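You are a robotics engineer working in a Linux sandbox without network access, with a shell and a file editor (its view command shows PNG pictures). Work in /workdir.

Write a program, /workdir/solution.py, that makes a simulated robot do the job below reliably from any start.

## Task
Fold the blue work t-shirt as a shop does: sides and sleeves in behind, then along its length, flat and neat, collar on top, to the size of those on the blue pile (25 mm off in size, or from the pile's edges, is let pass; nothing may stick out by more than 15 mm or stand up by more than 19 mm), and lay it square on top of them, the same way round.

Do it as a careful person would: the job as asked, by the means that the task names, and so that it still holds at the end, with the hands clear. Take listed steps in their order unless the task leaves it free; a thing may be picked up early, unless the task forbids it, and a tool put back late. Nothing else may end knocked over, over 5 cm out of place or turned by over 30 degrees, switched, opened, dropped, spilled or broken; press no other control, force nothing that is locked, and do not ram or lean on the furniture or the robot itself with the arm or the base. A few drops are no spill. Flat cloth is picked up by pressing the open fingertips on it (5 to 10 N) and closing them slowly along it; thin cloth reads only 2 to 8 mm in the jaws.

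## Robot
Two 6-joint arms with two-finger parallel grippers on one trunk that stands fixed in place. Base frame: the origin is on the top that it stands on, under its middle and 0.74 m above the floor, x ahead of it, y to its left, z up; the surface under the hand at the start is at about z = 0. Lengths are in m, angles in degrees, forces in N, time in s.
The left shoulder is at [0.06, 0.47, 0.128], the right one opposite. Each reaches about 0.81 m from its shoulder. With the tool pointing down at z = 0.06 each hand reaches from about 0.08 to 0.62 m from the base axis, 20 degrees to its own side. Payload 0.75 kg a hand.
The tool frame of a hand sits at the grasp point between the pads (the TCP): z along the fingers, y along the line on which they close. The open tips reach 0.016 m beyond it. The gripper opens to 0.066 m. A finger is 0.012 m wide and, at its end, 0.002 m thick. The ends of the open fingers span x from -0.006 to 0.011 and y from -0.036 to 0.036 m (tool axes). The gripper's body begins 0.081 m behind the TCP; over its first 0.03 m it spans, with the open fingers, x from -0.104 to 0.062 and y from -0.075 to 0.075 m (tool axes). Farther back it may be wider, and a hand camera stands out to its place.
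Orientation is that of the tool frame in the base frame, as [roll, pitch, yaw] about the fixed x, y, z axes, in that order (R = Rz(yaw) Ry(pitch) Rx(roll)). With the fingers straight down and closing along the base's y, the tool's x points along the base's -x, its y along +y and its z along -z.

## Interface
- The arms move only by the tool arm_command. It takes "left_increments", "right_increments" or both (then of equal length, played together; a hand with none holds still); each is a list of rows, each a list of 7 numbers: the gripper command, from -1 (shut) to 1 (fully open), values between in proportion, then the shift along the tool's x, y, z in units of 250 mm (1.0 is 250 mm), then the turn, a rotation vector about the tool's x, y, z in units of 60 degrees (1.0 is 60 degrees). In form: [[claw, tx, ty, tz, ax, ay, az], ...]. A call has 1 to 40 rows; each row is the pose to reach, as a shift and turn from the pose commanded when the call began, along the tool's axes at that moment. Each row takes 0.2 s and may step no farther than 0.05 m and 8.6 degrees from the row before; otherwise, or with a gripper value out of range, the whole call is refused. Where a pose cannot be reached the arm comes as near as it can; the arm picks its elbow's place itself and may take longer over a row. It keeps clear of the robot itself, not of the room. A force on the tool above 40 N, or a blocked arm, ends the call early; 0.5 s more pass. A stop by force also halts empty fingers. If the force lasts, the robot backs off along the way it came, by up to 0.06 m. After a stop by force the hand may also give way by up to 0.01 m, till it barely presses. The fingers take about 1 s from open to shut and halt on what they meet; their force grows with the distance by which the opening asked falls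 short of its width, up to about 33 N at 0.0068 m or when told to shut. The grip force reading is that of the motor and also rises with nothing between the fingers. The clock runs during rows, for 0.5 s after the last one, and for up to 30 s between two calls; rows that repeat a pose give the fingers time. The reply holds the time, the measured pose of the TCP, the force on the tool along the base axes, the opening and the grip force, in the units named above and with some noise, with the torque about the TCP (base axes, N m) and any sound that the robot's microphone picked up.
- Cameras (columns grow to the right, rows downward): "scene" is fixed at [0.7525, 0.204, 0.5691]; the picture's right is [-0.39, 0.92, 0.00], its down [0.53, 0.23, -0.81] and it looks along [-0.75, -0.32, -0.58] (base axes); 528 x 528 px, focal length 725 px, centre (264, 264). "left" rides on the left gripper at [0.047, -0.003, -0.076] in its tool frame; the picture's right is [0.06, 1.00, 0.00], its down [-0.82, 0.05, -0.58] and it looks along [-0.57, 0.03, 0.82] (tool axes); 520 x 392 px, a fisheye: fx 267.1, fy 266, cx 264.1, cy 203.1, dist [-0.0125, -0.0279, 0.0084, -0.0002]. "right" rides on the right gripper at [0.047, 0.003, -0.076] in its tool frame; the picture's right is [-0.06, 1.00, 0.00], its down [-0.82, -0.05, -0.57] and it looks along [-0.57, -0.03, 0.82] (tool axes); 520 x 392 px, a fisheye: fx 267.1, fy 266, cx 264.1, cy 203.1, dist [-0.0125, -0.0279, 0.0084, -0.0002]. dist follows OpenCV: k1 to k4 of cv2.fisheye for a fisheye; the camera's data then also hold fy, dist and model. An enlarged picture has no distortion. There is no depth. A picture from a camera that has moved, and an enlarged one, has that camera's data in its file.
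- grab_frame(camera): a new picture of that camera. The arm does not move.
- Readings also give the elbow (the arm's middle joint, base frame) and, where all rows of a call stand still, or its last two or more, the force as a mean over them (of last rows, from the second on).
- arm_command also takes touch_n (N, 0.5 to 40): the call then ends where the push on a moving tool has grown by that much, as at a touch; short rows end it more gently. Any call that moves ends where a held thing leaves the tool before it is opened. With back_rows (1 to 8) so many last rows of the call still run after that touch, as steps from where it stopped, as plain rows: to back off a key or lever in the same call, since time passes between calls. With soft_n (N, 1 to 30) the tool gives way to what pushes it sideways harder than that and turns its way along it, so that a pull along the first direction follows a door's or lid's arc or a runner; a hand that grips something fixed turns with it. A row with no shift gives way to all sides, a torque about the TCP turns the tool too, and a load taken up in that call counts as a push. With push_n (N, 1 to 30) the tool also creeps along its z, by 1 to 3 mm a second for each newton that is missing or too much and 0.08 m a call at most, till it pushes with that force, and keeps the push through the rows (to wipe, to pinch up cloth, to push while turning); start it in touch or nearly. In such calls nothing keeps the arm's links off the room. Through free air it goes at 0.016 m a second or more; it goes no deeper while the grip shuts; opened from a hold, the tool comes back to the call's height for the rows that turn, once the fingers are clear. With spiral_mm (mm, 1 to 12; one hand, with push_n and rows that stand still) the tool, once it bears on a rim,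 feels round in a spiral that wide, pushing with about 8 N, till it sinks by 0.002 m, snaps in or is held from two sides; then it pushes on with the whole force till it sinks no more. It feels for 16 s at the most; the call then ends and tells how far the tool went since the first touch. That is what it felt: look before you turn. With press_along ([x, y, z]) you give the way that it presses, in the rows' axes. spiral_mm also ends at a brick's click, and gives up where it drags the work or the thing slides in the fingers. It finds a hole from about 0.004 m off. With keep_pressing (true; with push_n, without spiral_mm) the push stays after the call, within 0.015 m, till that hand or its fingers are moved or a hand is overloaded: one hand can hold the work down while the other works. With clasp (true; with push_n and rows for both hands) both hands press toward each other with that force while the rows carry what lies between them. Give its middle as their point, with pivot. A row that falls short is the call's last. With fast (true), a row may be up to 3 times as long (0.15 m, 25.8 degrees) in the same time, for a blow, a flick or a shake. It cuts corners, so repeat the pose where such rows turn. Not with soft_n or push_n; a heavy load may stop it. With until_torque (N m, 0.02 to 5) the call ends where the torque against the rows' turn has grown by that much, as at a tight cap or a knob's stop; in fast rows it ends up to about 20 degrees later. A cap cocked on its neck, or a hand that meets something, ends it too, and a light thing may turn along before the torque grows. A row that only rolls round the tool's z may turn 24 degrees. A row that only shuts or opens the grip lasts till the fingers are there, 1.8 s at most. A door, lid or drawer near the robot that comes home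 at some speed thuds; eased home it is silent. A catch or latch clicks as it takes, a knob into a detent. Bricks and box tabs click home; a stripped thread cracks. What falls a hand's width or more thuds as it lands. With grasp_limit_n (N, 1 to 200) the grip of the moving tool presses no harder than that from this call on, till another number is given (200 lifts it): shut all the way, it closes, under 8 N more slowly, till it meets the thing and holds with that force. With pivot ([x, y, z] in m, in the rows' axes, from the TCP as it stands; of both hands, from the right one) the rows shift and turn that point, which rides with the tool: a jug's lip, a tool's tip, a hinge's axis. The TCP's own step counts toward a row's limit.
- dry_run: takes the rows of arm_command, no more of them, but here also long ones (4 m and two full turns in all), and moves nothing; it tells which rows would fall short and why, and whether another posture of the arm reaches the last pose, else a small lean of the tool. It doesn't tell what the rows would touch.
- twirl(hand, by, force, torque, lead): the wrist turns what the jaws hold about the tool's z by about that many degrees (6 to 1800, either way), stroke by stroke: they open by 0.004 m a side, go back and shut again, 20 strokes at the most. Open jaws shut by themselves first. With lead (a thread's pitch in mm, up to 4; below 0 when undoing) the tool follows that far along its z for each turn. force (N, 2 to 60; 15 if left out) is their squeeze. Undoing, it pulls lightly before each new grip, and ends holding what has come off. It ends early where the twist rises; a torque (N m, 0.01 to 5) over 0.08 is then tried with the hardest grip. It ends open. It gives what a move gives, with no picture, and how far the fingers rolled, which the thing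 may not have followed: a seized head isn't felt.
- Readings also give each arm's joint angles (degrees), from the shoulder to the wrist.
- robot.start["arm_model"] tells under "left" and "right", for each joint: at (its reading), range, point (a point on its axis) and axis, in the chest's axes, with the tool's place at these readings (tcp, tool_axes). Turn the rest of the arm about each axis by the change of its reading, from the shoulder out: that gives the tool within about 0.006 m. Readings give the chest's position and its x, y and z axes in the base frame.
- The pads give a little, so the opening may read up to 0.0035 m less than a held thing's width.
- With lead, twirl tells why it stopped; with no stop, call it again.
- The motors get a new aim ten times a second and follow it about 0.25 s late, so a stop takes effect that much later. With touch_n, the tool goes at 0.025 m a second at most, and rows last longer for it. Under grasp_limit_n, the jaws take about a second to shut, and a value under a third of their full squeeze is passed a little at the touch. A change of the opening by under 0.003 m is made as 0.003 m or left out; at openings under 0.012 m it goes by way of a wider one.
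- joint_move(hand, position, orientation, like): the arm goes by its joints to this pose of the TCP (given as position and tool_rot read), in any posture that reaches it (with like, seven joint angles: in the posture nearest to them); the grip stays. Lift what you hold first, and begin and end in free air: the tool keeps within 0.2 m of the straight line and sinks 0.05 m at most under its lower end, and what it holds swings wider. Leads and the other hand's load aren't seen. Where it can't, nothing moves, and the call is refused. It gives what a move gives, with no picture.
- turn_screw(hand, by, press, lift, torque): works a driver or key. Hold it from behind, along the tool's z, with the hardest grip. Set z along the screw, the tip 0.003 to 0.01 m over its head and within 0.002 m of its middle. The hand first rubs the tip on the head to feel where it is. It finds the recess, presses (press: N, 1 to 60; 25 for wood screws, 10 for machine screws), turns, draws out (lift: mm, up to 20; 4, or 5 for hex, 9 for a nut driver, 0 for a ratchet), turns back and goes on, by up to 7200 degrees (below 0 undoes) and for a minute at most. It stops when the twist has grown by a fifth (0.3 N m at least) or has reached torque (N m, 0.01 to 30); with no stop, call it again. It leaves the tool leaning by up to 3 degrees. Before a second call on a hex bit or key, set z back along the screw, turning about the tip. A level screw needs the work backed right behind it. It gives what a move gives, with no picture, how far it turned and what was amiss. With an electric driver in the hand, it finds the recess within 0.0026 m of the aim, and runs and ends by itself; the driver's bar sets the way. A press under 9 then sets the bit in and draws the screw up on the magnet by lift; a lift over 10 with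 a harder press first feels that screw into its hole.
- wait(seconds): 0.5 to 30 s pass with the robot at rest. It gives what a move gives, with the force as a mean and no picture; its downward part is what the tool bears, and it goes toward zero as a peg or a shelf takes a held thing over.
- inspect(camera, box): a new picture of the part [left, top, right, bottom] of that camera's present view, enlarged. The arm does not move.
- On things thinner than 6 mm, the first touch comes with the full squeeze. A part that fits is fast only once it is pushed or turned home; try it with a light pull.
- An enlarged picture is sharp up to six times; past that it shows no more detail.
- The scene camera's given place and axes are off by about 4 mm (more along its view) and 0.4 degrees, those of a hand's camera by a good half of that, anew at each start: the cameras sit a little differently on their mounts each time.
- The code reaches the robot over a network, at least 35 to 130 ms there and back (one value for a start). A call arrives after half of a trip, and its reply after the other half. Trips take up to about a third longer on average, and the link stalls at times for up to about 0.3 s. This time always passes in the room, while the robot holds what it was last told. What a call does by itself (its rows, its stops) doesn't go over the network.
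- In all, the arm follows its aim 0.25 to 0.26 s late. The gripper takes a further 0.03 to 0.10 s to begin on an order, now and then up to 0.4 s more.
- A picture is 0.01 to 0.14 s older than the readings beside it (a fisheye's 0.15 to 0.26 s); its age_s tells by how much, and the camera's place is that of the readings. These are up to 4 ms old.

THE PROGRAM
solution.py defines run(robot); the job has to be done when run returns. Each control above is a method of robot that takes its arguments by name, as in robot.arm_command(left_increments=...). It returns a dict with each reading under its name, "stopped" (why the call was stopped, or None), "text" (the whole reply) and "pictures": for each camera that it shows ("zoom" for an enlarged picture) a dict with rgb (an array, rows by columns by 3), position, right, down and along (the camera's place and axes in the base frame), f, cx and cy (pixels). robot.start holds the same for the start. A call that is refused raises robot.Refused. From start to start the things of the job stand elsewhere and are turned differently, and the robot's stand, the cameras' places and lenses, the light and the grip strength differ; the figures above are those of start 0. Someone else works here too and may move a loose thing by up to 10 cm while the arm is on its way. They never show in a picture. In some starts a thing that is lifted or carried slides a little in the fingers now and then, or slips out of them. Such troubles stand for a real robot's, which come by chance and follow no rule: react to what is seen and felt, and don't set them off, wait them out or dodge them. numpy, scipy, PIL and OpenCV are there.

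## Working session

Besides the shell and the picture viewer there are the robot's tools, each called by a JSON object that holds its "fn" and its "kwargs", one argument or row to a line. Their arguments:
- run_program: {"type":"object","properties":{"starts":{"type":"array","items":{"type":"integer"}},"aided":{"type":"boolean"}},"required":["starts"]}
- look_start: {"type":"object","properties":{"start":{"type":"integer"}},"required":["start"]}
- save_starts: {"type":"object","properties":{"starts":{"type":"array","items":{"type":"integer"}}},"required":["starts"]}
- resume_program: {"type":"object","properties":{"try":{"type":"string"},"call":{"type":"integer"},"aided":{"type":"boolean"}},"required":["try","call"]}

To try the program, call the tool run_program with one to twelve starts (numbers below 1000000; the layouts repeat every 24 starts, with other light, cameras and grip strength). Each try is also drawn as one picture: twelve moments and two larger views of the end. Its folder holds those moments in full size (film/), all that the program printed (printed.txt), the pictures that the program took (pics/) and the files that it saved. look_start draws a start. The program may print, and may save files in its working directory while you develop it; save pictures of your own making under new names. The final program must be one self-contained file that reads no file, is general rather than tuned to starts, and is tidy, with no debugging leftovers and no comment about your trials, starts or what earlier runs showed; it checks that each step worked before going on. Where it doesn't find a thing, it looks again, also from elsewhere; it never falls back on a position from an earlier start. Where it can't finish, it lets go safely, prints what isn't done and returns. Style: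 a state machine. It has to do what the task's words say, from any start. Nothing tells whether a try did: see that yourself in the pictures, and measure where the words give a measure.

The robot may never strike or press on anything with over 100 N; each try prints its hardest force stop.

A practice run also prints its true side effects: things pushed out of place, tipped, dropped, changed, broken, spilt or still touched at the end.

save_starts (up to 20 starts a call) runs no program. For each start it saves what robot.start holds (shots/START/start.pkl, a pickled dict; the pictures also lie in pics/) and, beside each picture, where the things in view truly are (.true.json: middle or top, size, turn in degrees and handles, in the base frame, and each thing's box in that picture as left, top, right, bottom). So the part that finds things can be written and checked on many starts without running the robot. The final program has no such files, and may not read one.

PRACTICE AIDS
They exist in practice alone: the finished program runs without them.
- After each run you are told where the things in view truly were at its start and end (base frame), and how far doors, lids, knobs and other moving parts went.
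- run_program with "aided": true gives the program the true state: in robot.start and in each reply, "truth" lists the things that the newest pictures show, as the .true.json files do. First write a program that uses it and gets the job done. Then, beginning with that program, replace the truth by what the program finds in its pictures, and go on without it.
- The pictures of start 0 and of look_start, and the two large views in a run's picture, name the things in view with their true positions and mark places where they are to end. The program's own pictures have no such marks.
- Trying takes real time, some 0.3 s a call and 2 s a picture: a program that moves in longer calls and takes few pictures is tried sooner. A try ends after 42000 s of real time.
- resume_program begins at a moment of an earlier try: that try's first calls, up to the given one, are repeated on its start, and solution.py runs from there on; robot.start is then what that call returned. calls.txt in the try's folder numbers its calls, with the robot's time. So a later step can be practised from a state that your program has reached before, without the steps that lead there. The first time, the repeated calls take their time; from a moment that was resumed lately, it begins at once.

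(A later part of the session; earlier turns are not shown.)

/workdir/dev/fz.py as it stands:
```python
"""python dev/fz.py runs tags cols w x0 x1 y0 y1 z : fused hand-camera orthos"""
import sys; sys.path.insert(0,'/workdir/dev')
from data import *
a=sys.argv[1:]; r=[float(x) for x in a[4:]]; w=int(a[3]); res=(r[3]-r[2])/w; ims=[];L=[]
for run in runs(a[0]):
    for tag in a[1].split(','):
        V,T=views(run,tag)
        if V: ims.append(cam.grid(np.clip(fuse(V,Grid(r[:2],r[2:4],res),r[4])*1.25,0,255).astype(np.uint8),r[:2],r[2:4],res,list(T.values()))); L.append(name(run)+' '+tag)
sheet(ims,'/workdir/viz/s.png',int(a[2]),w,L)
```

View /workdir/viz/s.png

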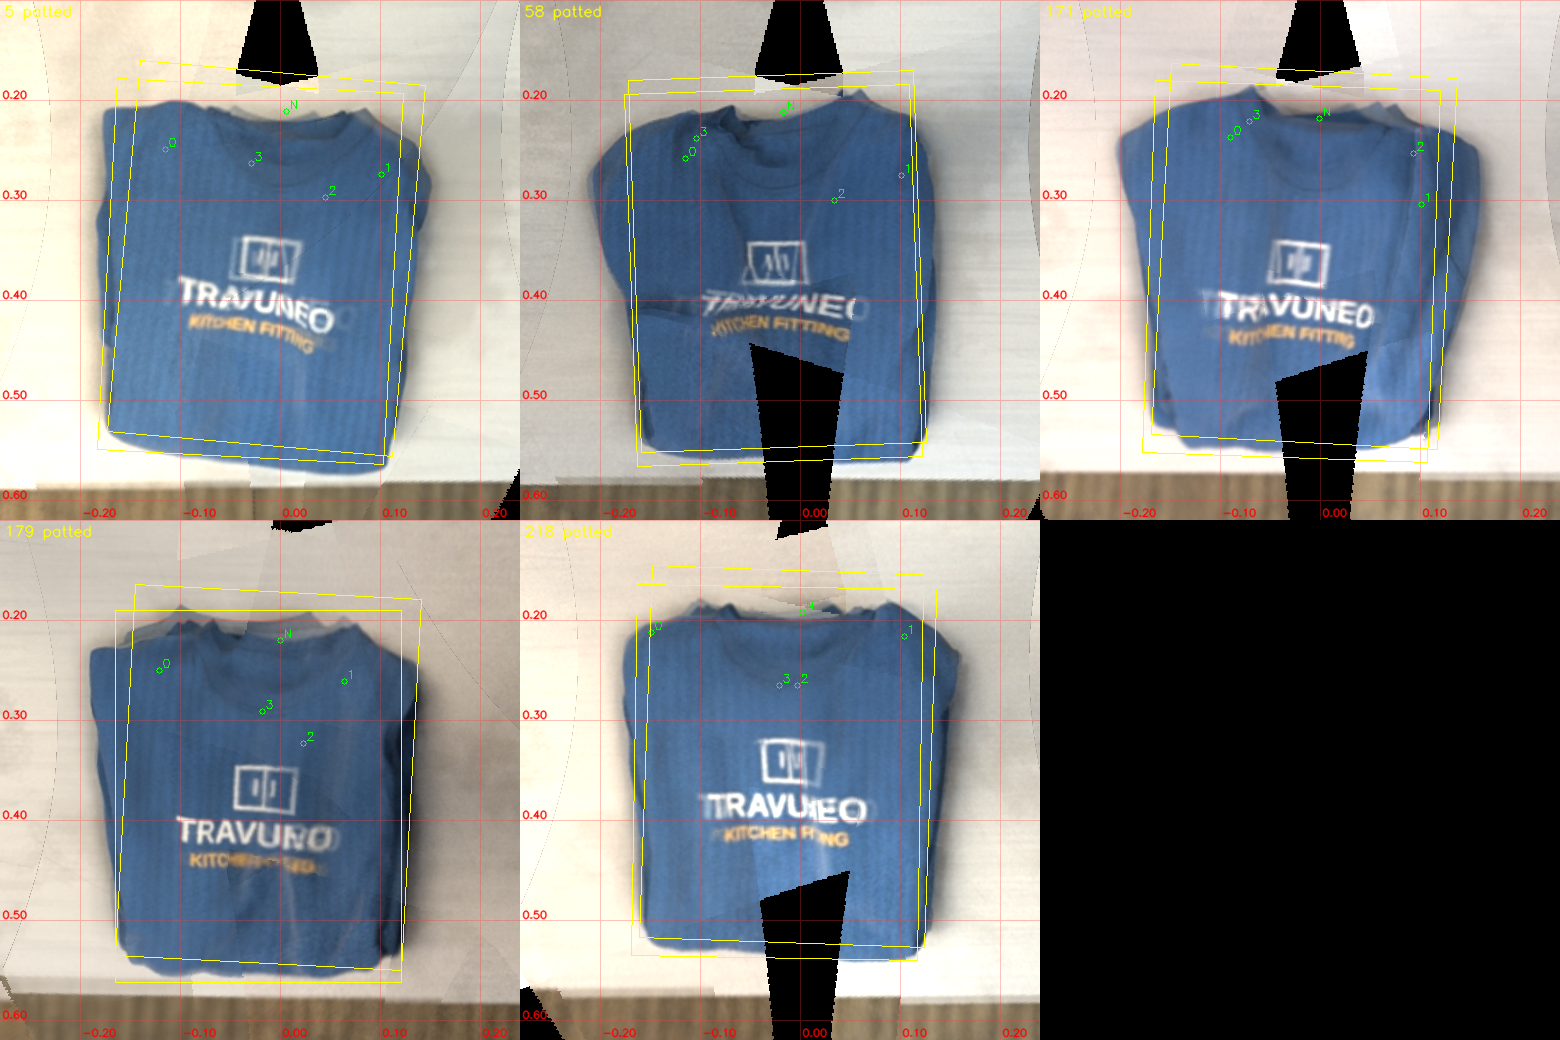

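```bash
cd /workdir; python dev/fz.py 025 up,turn 2 760 .1 .64 -.52 .36 .005
```

```text
(no output)
```

View /workdir/viz/s.png

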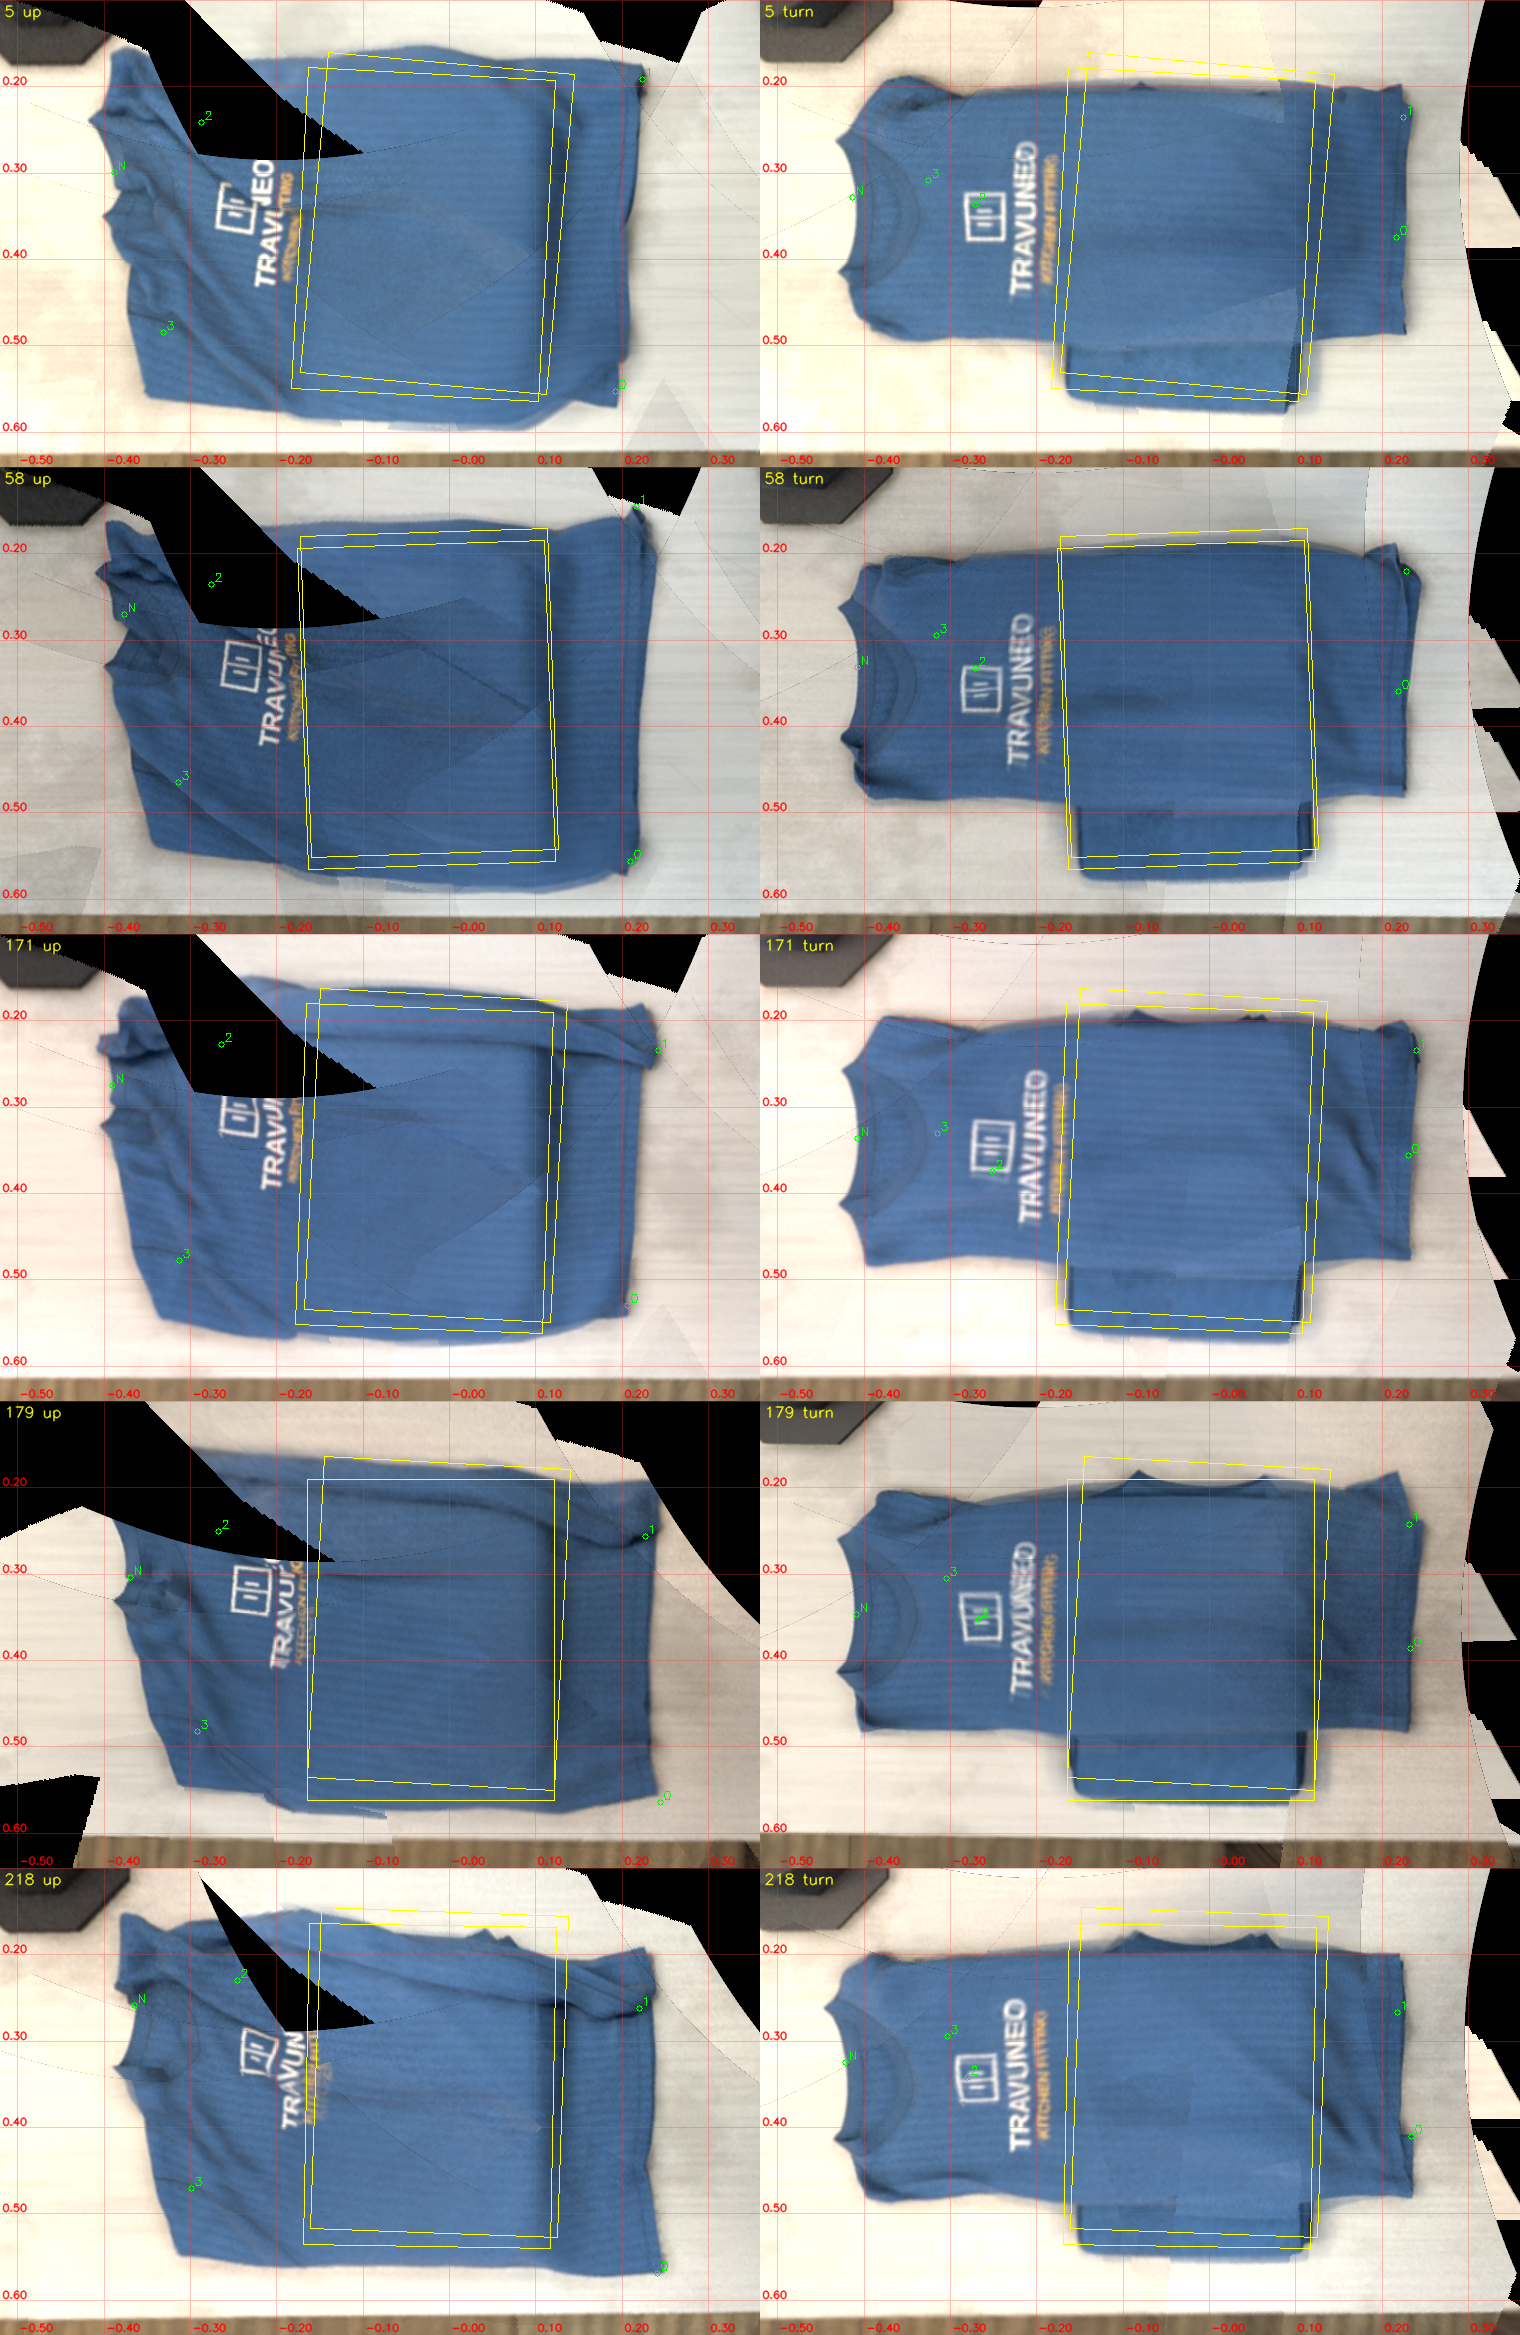

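```bash
cd /workdir && ls dev runs && wc -l dev/core.py dev/find.py dev/motion.py dev/job.py && cat dev/job.py
```

```text
dev:
__pycache__
ba.py
build.py
cam.py
core.py
data.py
devtail.py
ed.py
exp015.py
exp021.py
fake.py
fake2.py
find.py
fit.py
fit2.py
fz.py
height.py
job.py
kin.py
lay.py
lib.py
lib2.py
mkworld.py
mo.py
motion.py
msheet.py
old024
osheet.py
overview.py
rec.py
sheet.py
show3.py
t1.py
t2.py
t3.py
views.py
worlds.pk
x171.py

runs:
004_start0
005_start11
006_start11
007_start11
008_start11
009_start11
009_start35
009_start59
012_start11
012_start146
012_start147
012_start155
012_start171
012_start179
012_start218
012_start219
012_start227
012_start299
012_start50
012_start74
015_start112
015_start136
015_start171
015_start179
015_start218
015_start43
015_start58
015_start64
016_start171
016_start179
016_start218
016_start74
017_start0
017_start1
017_start10
017_start11
017_start2
017_start3
017_start4
017_start5
017_start6
017_start7
017_start8
017_start9
018_start12
018_start13
018_start14
018_start17
018_start19
018_start21
018_start22
018_start23
019_start171
020_start171
021_start171
022_start171
023_start171
024_start179
024_start24
024_start25
024_start28
024_start29
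024_start31
024_start38
024_start41
024_start43
024_start46
024_start47
024_start74
025_start171
025_start179
025_start218
025_start5
025_start58
  347 dev/core.py
  265 dev/find.py
  224 dev/motion.py
  355 dev/job.py
 1191 total
from motion import *


# ----------------------------------------------------------------- looking

def area(x_range, y_range):
    return Grid(x_range, y_range, 0.025).xy.reshape(-1, 2)


def around(points, margin):
    return area(*zip(np.min(points, 0) - margin, np.max(points, 0) + margin))


class Scout:
    """Looks at parts of the table with the hand cameras."""

    SURVEY = ((0.27, 0.38, 0.33, 20, 0), (0.38, 0.22, 0.27, 75, 0), (0.24, 0.20, 0.32, -15, 0),
              (0.26, 0.22, 0.18, -50, 24), (0.42, 0.18, 0.20, -125, 0), (0.32, 0.23, 0.40, -100, 0),
              (0.44, 0.40, 0.26, -85, 0), (0.48, 0.40, 0.17, -150, 0), (0.32, 0.40, 0.40, -55, 0),
              (0.46, 0.40, 0.24, 100, 0))

    def __init__(self, hands):
        self.hands = hands
        self.y_range = -0.45, 0.45

    def survey(self, higher):
        """Views of the whole table from many postures of both arms."""
        views = []
        for x, y, z, yaw, lean in self.SURVEY:
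            self.hands.move({hand: arm.reaching((x, -arm.sign * y, z + higher), -arm.sign * yaw, least=lean)
                             for hand, arm in self.hands.arm.items()}, rest=1, openings=dict.fromkeys(HANDS, OPEN))
            views += [self.hands.look(hand) for hand in HANDS]
        return views

    def scan(self, points, height):
        """Views that show the points from nearly above, taken with the free hands side by side."""
        stands = [(hand, at(xy, height), yaw) for hand in self.hands.free() for arm in [self.hands.arm[hand]]
                  for xy in Grid((0.22, 0.53), (-0.6, 0.61), 0.06).xy.reshape(-1, 2) for yaw in (-90, -45, 0, 45, 90)
                  if self.y_range[0] < xy[1] < self.y_range[1] and xy[1] * arm.sign < 0.1 and arm.radius(xy) > 0.25
                  and arm.room(at(xy, height + 0.016), tool(yaw)) > 11]
        shown = np.array([self._shows(tip, yaw, points) for _, tip, yaw in stands])
        views, unseen = [], shown.any(0)
        while True:
            stop = {hand: (self.hands.tip(hand), None) for hand in HANDS if self.hands.holds(hand)}
            seconds = np.array([2 + max(norm(tip - self.hands.tip(hand)) / 0.24,
                                        abs(yaw - heading(-self.hands.pose(hand)[1][:, 0])) / 42)
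                                for hand, tip, yaw in stands])
            looking = {}
            while len(stop) < len(HANDS):
                gain = (shown & unseen).sum(1) * [self._fits(hand, tip, stop) for hand, tip, _ in stands]
                best = int((gain / seconds).argmax())
                if gain[best] <= 0.03 * len(points):
                    break
                hand, tip, yaw = stands[best]
                stop[hand] = looking[hand] = tip, tool(yaw)
                unseen &= ~shown[best]
            if not looking:
                return views
            aside = {hand: self.hands.parked(hand) for hand in HANDS
                     if hand not in stop and not self._fits(hand, self.hands.tip(hand), stop)}
            self.hands.move({**looking, **aside}, rest=1, openings=dict.fromkeys(looking, OPEN))
            views += [self.hands.look(hand) for hand in looking]

    def _fits(self, hand, tip, others):
        return hand not in others and all(self.hands.arm[hand].sign * (place[1] - tip[1]) > 0.29
                                          for place, _ in others.values())

    @staticmethod
    def _shows(tip, yaw, points):
        """The points that lie in the band beneath the camera or in the gap between the fingers."""
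        ahead, aside = ((points - tip[:2] + 0.047 * direction(yaw)) @ rot_z(yaw)[:2, :2]).T / (tip[2] + 0.08)
        return (ahead > -0.07) & ((ahead < 0.42) & (np.abs(aside) < 0.85) | (ahead < 0.8) & (np.abs(aside) < 0.22))

    def find(self, what, finder, points):
        """Runs a finder on views of the points; looks again from other heights and more widely."""
        for height, margin in ((0.29, 0), (0.33, 0.08), (0.22, 0.2)):
            found = finder(self.scan(around(points, margin) if margin else points, height))
            if found is not None:
                return found
        raise Failed(f"{what} was not found")


# --------------------------------------------------------------------- job

class Job:
    """The state machine. Each state does one step, checks it and returns the next state."""

    WORK_X, WORK_Y = (0.34, 0.37), -0.025

    def __init__(self, robot):
        self.hands = Hands(robot)
        self.arm = self.hands.arm
        self.scout = Scout(self.hands)
        self.pile = self.home = None
        self.shoulder = self.corner = self.heap = self.flat = self.strip = None

    def run(self):
        state, visits = self.survey, {}
        try:
            while state is not None:
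                visits[state] = visits.get(state, 0) + 1
                if visits[state] > 4:
                    raise Failed(f"the step '{state.__name__}' did not work")
                note(self, state.__name__)
                state = state()
        except Failed as failure:
            print("Not done:", failure)
            self.hands.let_go()
        self.hands.park(*HANDS)

    # States

    def survey(self):
        views = []
        for higher in (0.0, 0.03):
            views += self.scout.survey(higher)
            if Calibration(list(self.arm.values()), views).solve() >= 80:
                break
        self.home = self.pile = discover_pile(Chart(views, ON_PILE))
        if self.pile is None:
            return self.survey
        chart = Chart(views, ON_TABLE)
        table_end = right_end_of_table(chart)
        self.scout.y_range = table_end + 0.12, max(self.pile.centre[1] + 0.05, 0.45)
        if not self.read_heap(chart):
            self.scout.find("the shirt", lambda views: self.read_heap(Chart(views, ON_TABLE)),
                            area((0.15, 0.62), (table_end, self.pile.centre[1])))
        note(self, "pile", vars(self.pile), table_end)
        return self.slide_heap if self.arm[LEFT].radius(self.corner) > 0.73 else self.pick_up

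    def slide_heap(self):
        """The right hand slides the heap's broad end to where the left one can reach its corner."""
        way = unit(self.arm[LEFT].shoulder[:2] - self.corner)
        shift = way * (self.arm[LEFT].radius(self.corner) - 0.68)
        start = self.corner + 0.05 * unit(way + self.heap.inward(self.corner))
        self.hands.make_way(RIGHT, [start, start + shift])
        self.hands.slide(RIGHT, start, start + shift)
        self.find_ends(self.shoulder + shift / 4, self.corner + shift)
        return self.slide_heap if self.arm[LEFT].radius(self.corner) > 0.74 else self.pick_up

    def pick_up(self):
        """Takes the shirt by a shoulder and the hem corner below it, and rests that corner on the pile."""
        inward = self.heap.inward(self.shoulder)
        shoulder = self.shoulder + 0.012 * inward
        corner = self.corner + 0.019 * self.heap.inward(self.corner)
        if not self.hands.pinch({LEFT: (corner, self.arm[LEFT].reaching(at(corner, 0), spare=26)[1]),
                                 RIGHT: (shoulder, self.arm[RIGHT].reaching(at(shoulder, 0), heading(-inward))[1])},
                                opening=0.05):
            self.find_ends(self.shoulder, self.corner)
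            return self.pick_up
        rest = self.resting_place(self.pile)
        self.hands.carry(self.both(at(corner - [0.03, 0], 0.15), at(shoulder - [0.03, 0], 0.15)),
                         {LEFT: self.arm[LEFT].reaching(at(rest - [0, 0.14], 0.27)), **self.escort(self.pile)},
                         {LEFT: self.arm[LEFT].reaching(at(rest - [0, 0.06], PILE_HEIGHT + 0.06))},
                         {LEFT: self.arm[LEFT].reaching(at(rest, PILE_HEIGHT + 0.012))})
        self.hands.grip({LEFT: 0.04})
        self.hands.move({LEFT: self.arm[LEFT].reaching(at(rest + [0, 0.03], 0.14))})
        note(self, "rested")
        return self.fetch_pile

    def fetch_pile(self):
        """Pushes the pile, with the hem corner on it, to where both hands can reach over it."""
        for _ in range(6):
            self.find_pile()
            ahead = self.pile.centre[1] - self.WORK_Y
            if ahead < 0.015 and abs(self.pile.heading) < 6 or ahead < -0.02:
                return self.spread
            goal = np.clip(self.pile.centre[0], *self.WORK_X), min(self.WORK_Y, self.pile.centre[1] - 0.025)
            self.push_pile(self.pile.moved(goal, 0), self.escort)
            if not self.hands.holds(RIGHT):
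                raise Failed("the shoulder was lost from the hand")
        raise Failed("the pile could not be pushed within reach")

    def spread(self):
        """Hangs the shirt from the shoulder and the hem corner, and lays it face up across the pile."""
        for inside in (0.012, 0.035, 0.06):
            corner = self.resting_place(self.pile) - [0, inside]
            if self.hands.pinch({LEFT: (corner, self.arm[LEFT].reaching(at(corner, PILE_HEIGHT), spare=26)[1])},
                                floor=PILE_HEIGHT, opening=0.05):
                break
        else:
            raise Failed("the hem corner could not be taken again")
        hem_y = self.pile.centre[1] + 0.28
        top_y = hem_y - SHOULDER_TO_CORNER + inside - 0.012
        self.hands.carry(self.both((0.36, corner[1] + 0.05, 0.25), (0.4, top_y - 0.03, 0.45)),
                         self.both((0.45, hem_y, 0.555), (0.47, top_y, 0.555)), rest=2)
        note(self, "up")
        self.hands.carry(self.both((0.55, hem_y, 0.49), (0.55, top_y, 0.49)),
                         self.both((0.43, hem_y, 0.335), (0.45, top_y, 0.335)),
                         self.both((0.22, hem_y, 0.09), (0.25, top_y, 0.08)), step=0.04)
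        self.hands.grip(dict.fromkeys(HANDS, 0.046))
        self.hands.move(self.both((0.23, hem_y + 0.02, 0.18), (0.27, top_y - 0.02, 0.18)))
        self.find_flat(area((0.34, 0.62), (top_y - 0.13, hem_y + 0.07)))
        return self.fold_sides

    def fold_sides(self):
        """Hangs the shirt along the far side's fold, then lays it back and forth so the near side goes under."""
        width = self.pile.width + 0.006
        shoulder, hem = self.flat.fold_line(width)
        down = unit(hem - shoulder)
        shoulder, hem, yaw = shoulder + 0.015 * down, hem - 0.015 * down, heading(down)
        note(self, "side", shoulder, hem)
        if not self.hands.pinch({LEFT: (hem, self.arm[LEFT].reaching(at(hem, 0), yaw - 180, yaw - 180, spare=26)[1]),
                                 RIGHT: (shoulder, tool(yaw))}, opening=0.045):
            self.find_flat(around([shoulder, hem], 0.14))
            return self.fold_sides
        span = SHOULDER_TO_HEM - 0.03
        hem_y, near = 0.235, 0.18

        def stop(x, z, slack=0.0):
            return {LEFT: self.arm[LEFT].reaching((x, hem_y - slack / 2, z), -90),
                    RIGHT: self.arm[RIGHT].reaching((x, hem_y - span + slack / 2, z), 90)}

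        self.hands.carry(stop(0.44, 0.13, 0.03), stop(0.38, 0.35, 0.01), stop(0.37, 0.53), rest=2)
        note(self, "hang2")
        self.hands.carry(stop(0.37, 0.49), stop(near, width + 0.02), step=0.03, rest=2)
        note(self, "turn")
        self.hands.carry(stop(near + 0.15, 0.175), stop(near + 0.28, 0.045), stop(near + 0.29, 0.015, 0.025), step=0.03)
        self.hands.grip(dict.fromkeys(HANDS, 0.03))
        self.hands.move(stop(near + 0.31, 0.14, 0.01))
        self.find_strip(area((0.15, 0.57), (hem_y - span - 0.08, hem_y + 0.04)))
        return self.fold_and_lay

    def fold_and_lay(self):
        """Hangs the strip along the fold across it, and lays it on the pile from the collar on."""
        half, across = self.strip.width / 2 - 0.055, self.strip.heading + 90
        middle = self.strip.point(self.pile.length / 2 + 0.005, 0)
        note(self, "strip", vars(self.strip), vars(self.pile), middle)
        grips = {hand: (tip[:2], axes) for hand, (tip, axes) in self.pair(middle, half, across, PILE_HEIGHT).items()}
        self.hands.move(self.pair(middle, half + 0.02, across, 0.18))
        if not self.hands.pinch(grips, floor=PILE_HEIGHT + 0.004, opening=OPEN, force=11):
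            self.hands.park(*HANDS)
            self.find_strip(around(np.r_[self.strip.corners(), self.pile.corners()], 0.06))
            return self.fold_and_lay
        half = norm((self.hands.tip(LEFT) - self.hands.tip(RIGHT))[:2]) / 2 + 0.002

        def over_pile(before_fold, z, turn=0):
            return self.pair(self.pile.point(self.pile.length / 2 - before_fold, 0), half,
                             self.pile.heading + 90 + turn, PILE_HEIGHT + z)

        self.hands.carry(self.pair(middle, half, across, 0.15),
                         self.pair(middle + [-0.01, 0.015], half, across - 5, 0.27),
                         over_pile(0.22, 0.32, 75), over_pile(0.245, 0.365, 60), over_pile(0.27, 0.372, 40),
                         over_pile(0.3, 0.372, 20), over_pile(0.32, 0.372), step=0.04, rest=2)
        note(self, "hang3")
        self.hands.carry(over_pile(0.335, 0.355), over_pile(0.33, 0.335), over_pile(0.18, 0.18),
                         over_pile(0.022, 0.02), over_pile(0.017, 0.008), step=0.03, rest=1)
        self.hands.grip(dict.fromkeys(HANDS, 0.02))
        self.hands.move(over_pile(-0.008, 0.05), over_pile(0.0, 0.1), step=0.03)
        note(self, "laid")
        return self.pat_down

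    def pat_down(self):
        """Presses the fold and the side edges flat."""
        end, side = self.pile.length / 2 - 0.018, self.pile.width / 2 - 0.022
        spots = [(end, side, -side / 3), (end, side / 3, -side)]
        spots += [(end - back, side, -side) for back in (0.08, 0.17, 0.26)]
        self.hands.pat([{hand: (tip[:2], axes) for hand, (tip, axes) in self.pair(
            self.pile.point(along, (left + right) / 2), (left - right) / 2, self.pile.heading + 90, 0.1).items()}
            for along, left, right in spots], PILE_HEIGHT + 0.014)
        self.hands.move(self.pair(self.pile.centre, 0.18, 90, 0.25))
        note(self, "patted")
        self.scout.scan(around(self.pile.corners(), 0.04), 0.29)
        return self.return_pile

    def return_pile(self):
        """Pushes the pile back to where it was."""
        for _ in range(8):
            self.find_pile()
            if norm(self.pile.centre - self.home.centre) < 0.03 and abs(self.pile.heading - self.home.heading) < 15:
                note(self, "end")
                return None
            self.push_pile(self.home.moved(self.home.centre, np.clip(self.home.heading, -10, 10)))
        raise Failed("the pile could not be pushed back to its place")

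    # Poses of the hands

    def both(self, left, right):
        return {LEFT: self.arm[LEFT].reaching(left), RIGHT: self.arm[RIGHT].reaching(right)}

    def pair(self, middle, half, line, z):
        """Both hands on a fold, leaning away from each other; for reach they roll about the fold and no other way."""
        rolls = [Rotation.from_rotvec(at(direction(line), 0) * roll, degrees=True).as_matrix()
                 for roll in sorted(range(-50, 51, 2), key=abs)]
        return {hand: self.arm[hand].first_in_reach(at(middle - half * direction(yaw), z),
                                                    [roll @ tool(yaw, lean, yaw) for roll in rolls], 8)
                for hand, yaw, lean in ((LEFT, line - 180, 28), (RIGHT, line, 14))}

    @staticmethod
    def resting_place(pile):
        return pile.point(-0.04, 0.01)

    def escort(self, pile):
        """Where the right hand holds the shoulder, with some slack, while the hem corner rests on the pile."""
        corner = self.resting_place(pile)
        y = np.clip(corner[1] - 0.48, -0.4, 0.09)
        rise = np.sqrt(max((SHOULDER_TO_CORNER - 0.07) ** 2 - (corner[1] - y) ** 2, 0.01))
        return {RIGHT: self.arm[RIGHT].reaching((0.35, y, PILE_HEIGHT + min(rise, 0.36)))}

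    def push_pile(self, goal, *escort):
        """One push toward a goal, on a way that keeps clear of the left arm's foot."""
        way = goal.centre - self.pile.centre
        x, y = self.pile.centre + way * min(1, Push.LONGEST / norm(way))
        foot = self.arm[LEFT].shoulder
        if max(y, self.pile.centre[1]) > foot[1] - 0.17:
            x = max(x, foot[0] + 0.132 + self.pile.length / 2)
        note(self, "push", self.pile.centre, self.pile.heading, x, y, goal.heading)
        self.pile = self.hands.push(self.pile, goal.moved((x, y), goal.heading), *escort)
        note(self, "plan", self.pile.centre, self.pile.heading)

    # Finding things again

    def read_heap(self, chart):
        self.heap = largest_cloth(chart, self.pile)
        ends = self.heap and ends_of_heap(self.heap)
        if ends:
            self.shoulder, self.corner = ends
        return ends

    def find_ends(self, shoulder, corner):
        def finder(views):
            heap = largest_cloth(Chart(views, ON_TABLE), self.pile)
            ends = heap and [nearest_corner(heap, point, 0.06) for point in (shoulder, corner)]
            return (heap, *ends) if ends and all(end is not None for end in ends) else None

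        points = around([shoulder, corner], 0.1)
        self.heap, self.shoulder, self.corner = self.scout.find("the shirt's shoulder or corner", finder, points)

    def find_flat(self, points):
        def finder(views):
            outline = largest_cloth(Chart(views, ON_TABLE))
            flat = outline and FlatShirt(outline)
            return flat if flat and flat.is_spread() else None

        self.flat = self.scout.find("a spread shirt", finder, points)

    def find_strip(self, points):
        def finder(views):
            strip = find_strip(Chart(views, ON_TABLE), self.pile)
            if strip is not None:
                whole = Box(strip.centre, strip.heading, 2 * NECK_TO_CORNER, strip.width)
                self.pile = track_box(Chart(views, ON_PILE), self.pile, whole) or self.pile
            return strip

        self.strip = self.scout.find("the shirt with its sides folded in", finder, points)

    def find_pile(self):
        ends = [self.pile.point(along, left) for along in np.linspace(0.4, 1.15, 5) * self.pile.length / 2
                for left in np.linspace(-1.15, 1.15, 7) * self.pile.width / 2]
        self.pile = self.scout.find("the pile", lambda views: track_box(Chart(views, ON_PILE), self.pile),
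                                    np.array(ends))


def run(robot):
    Job(robot).run()
```

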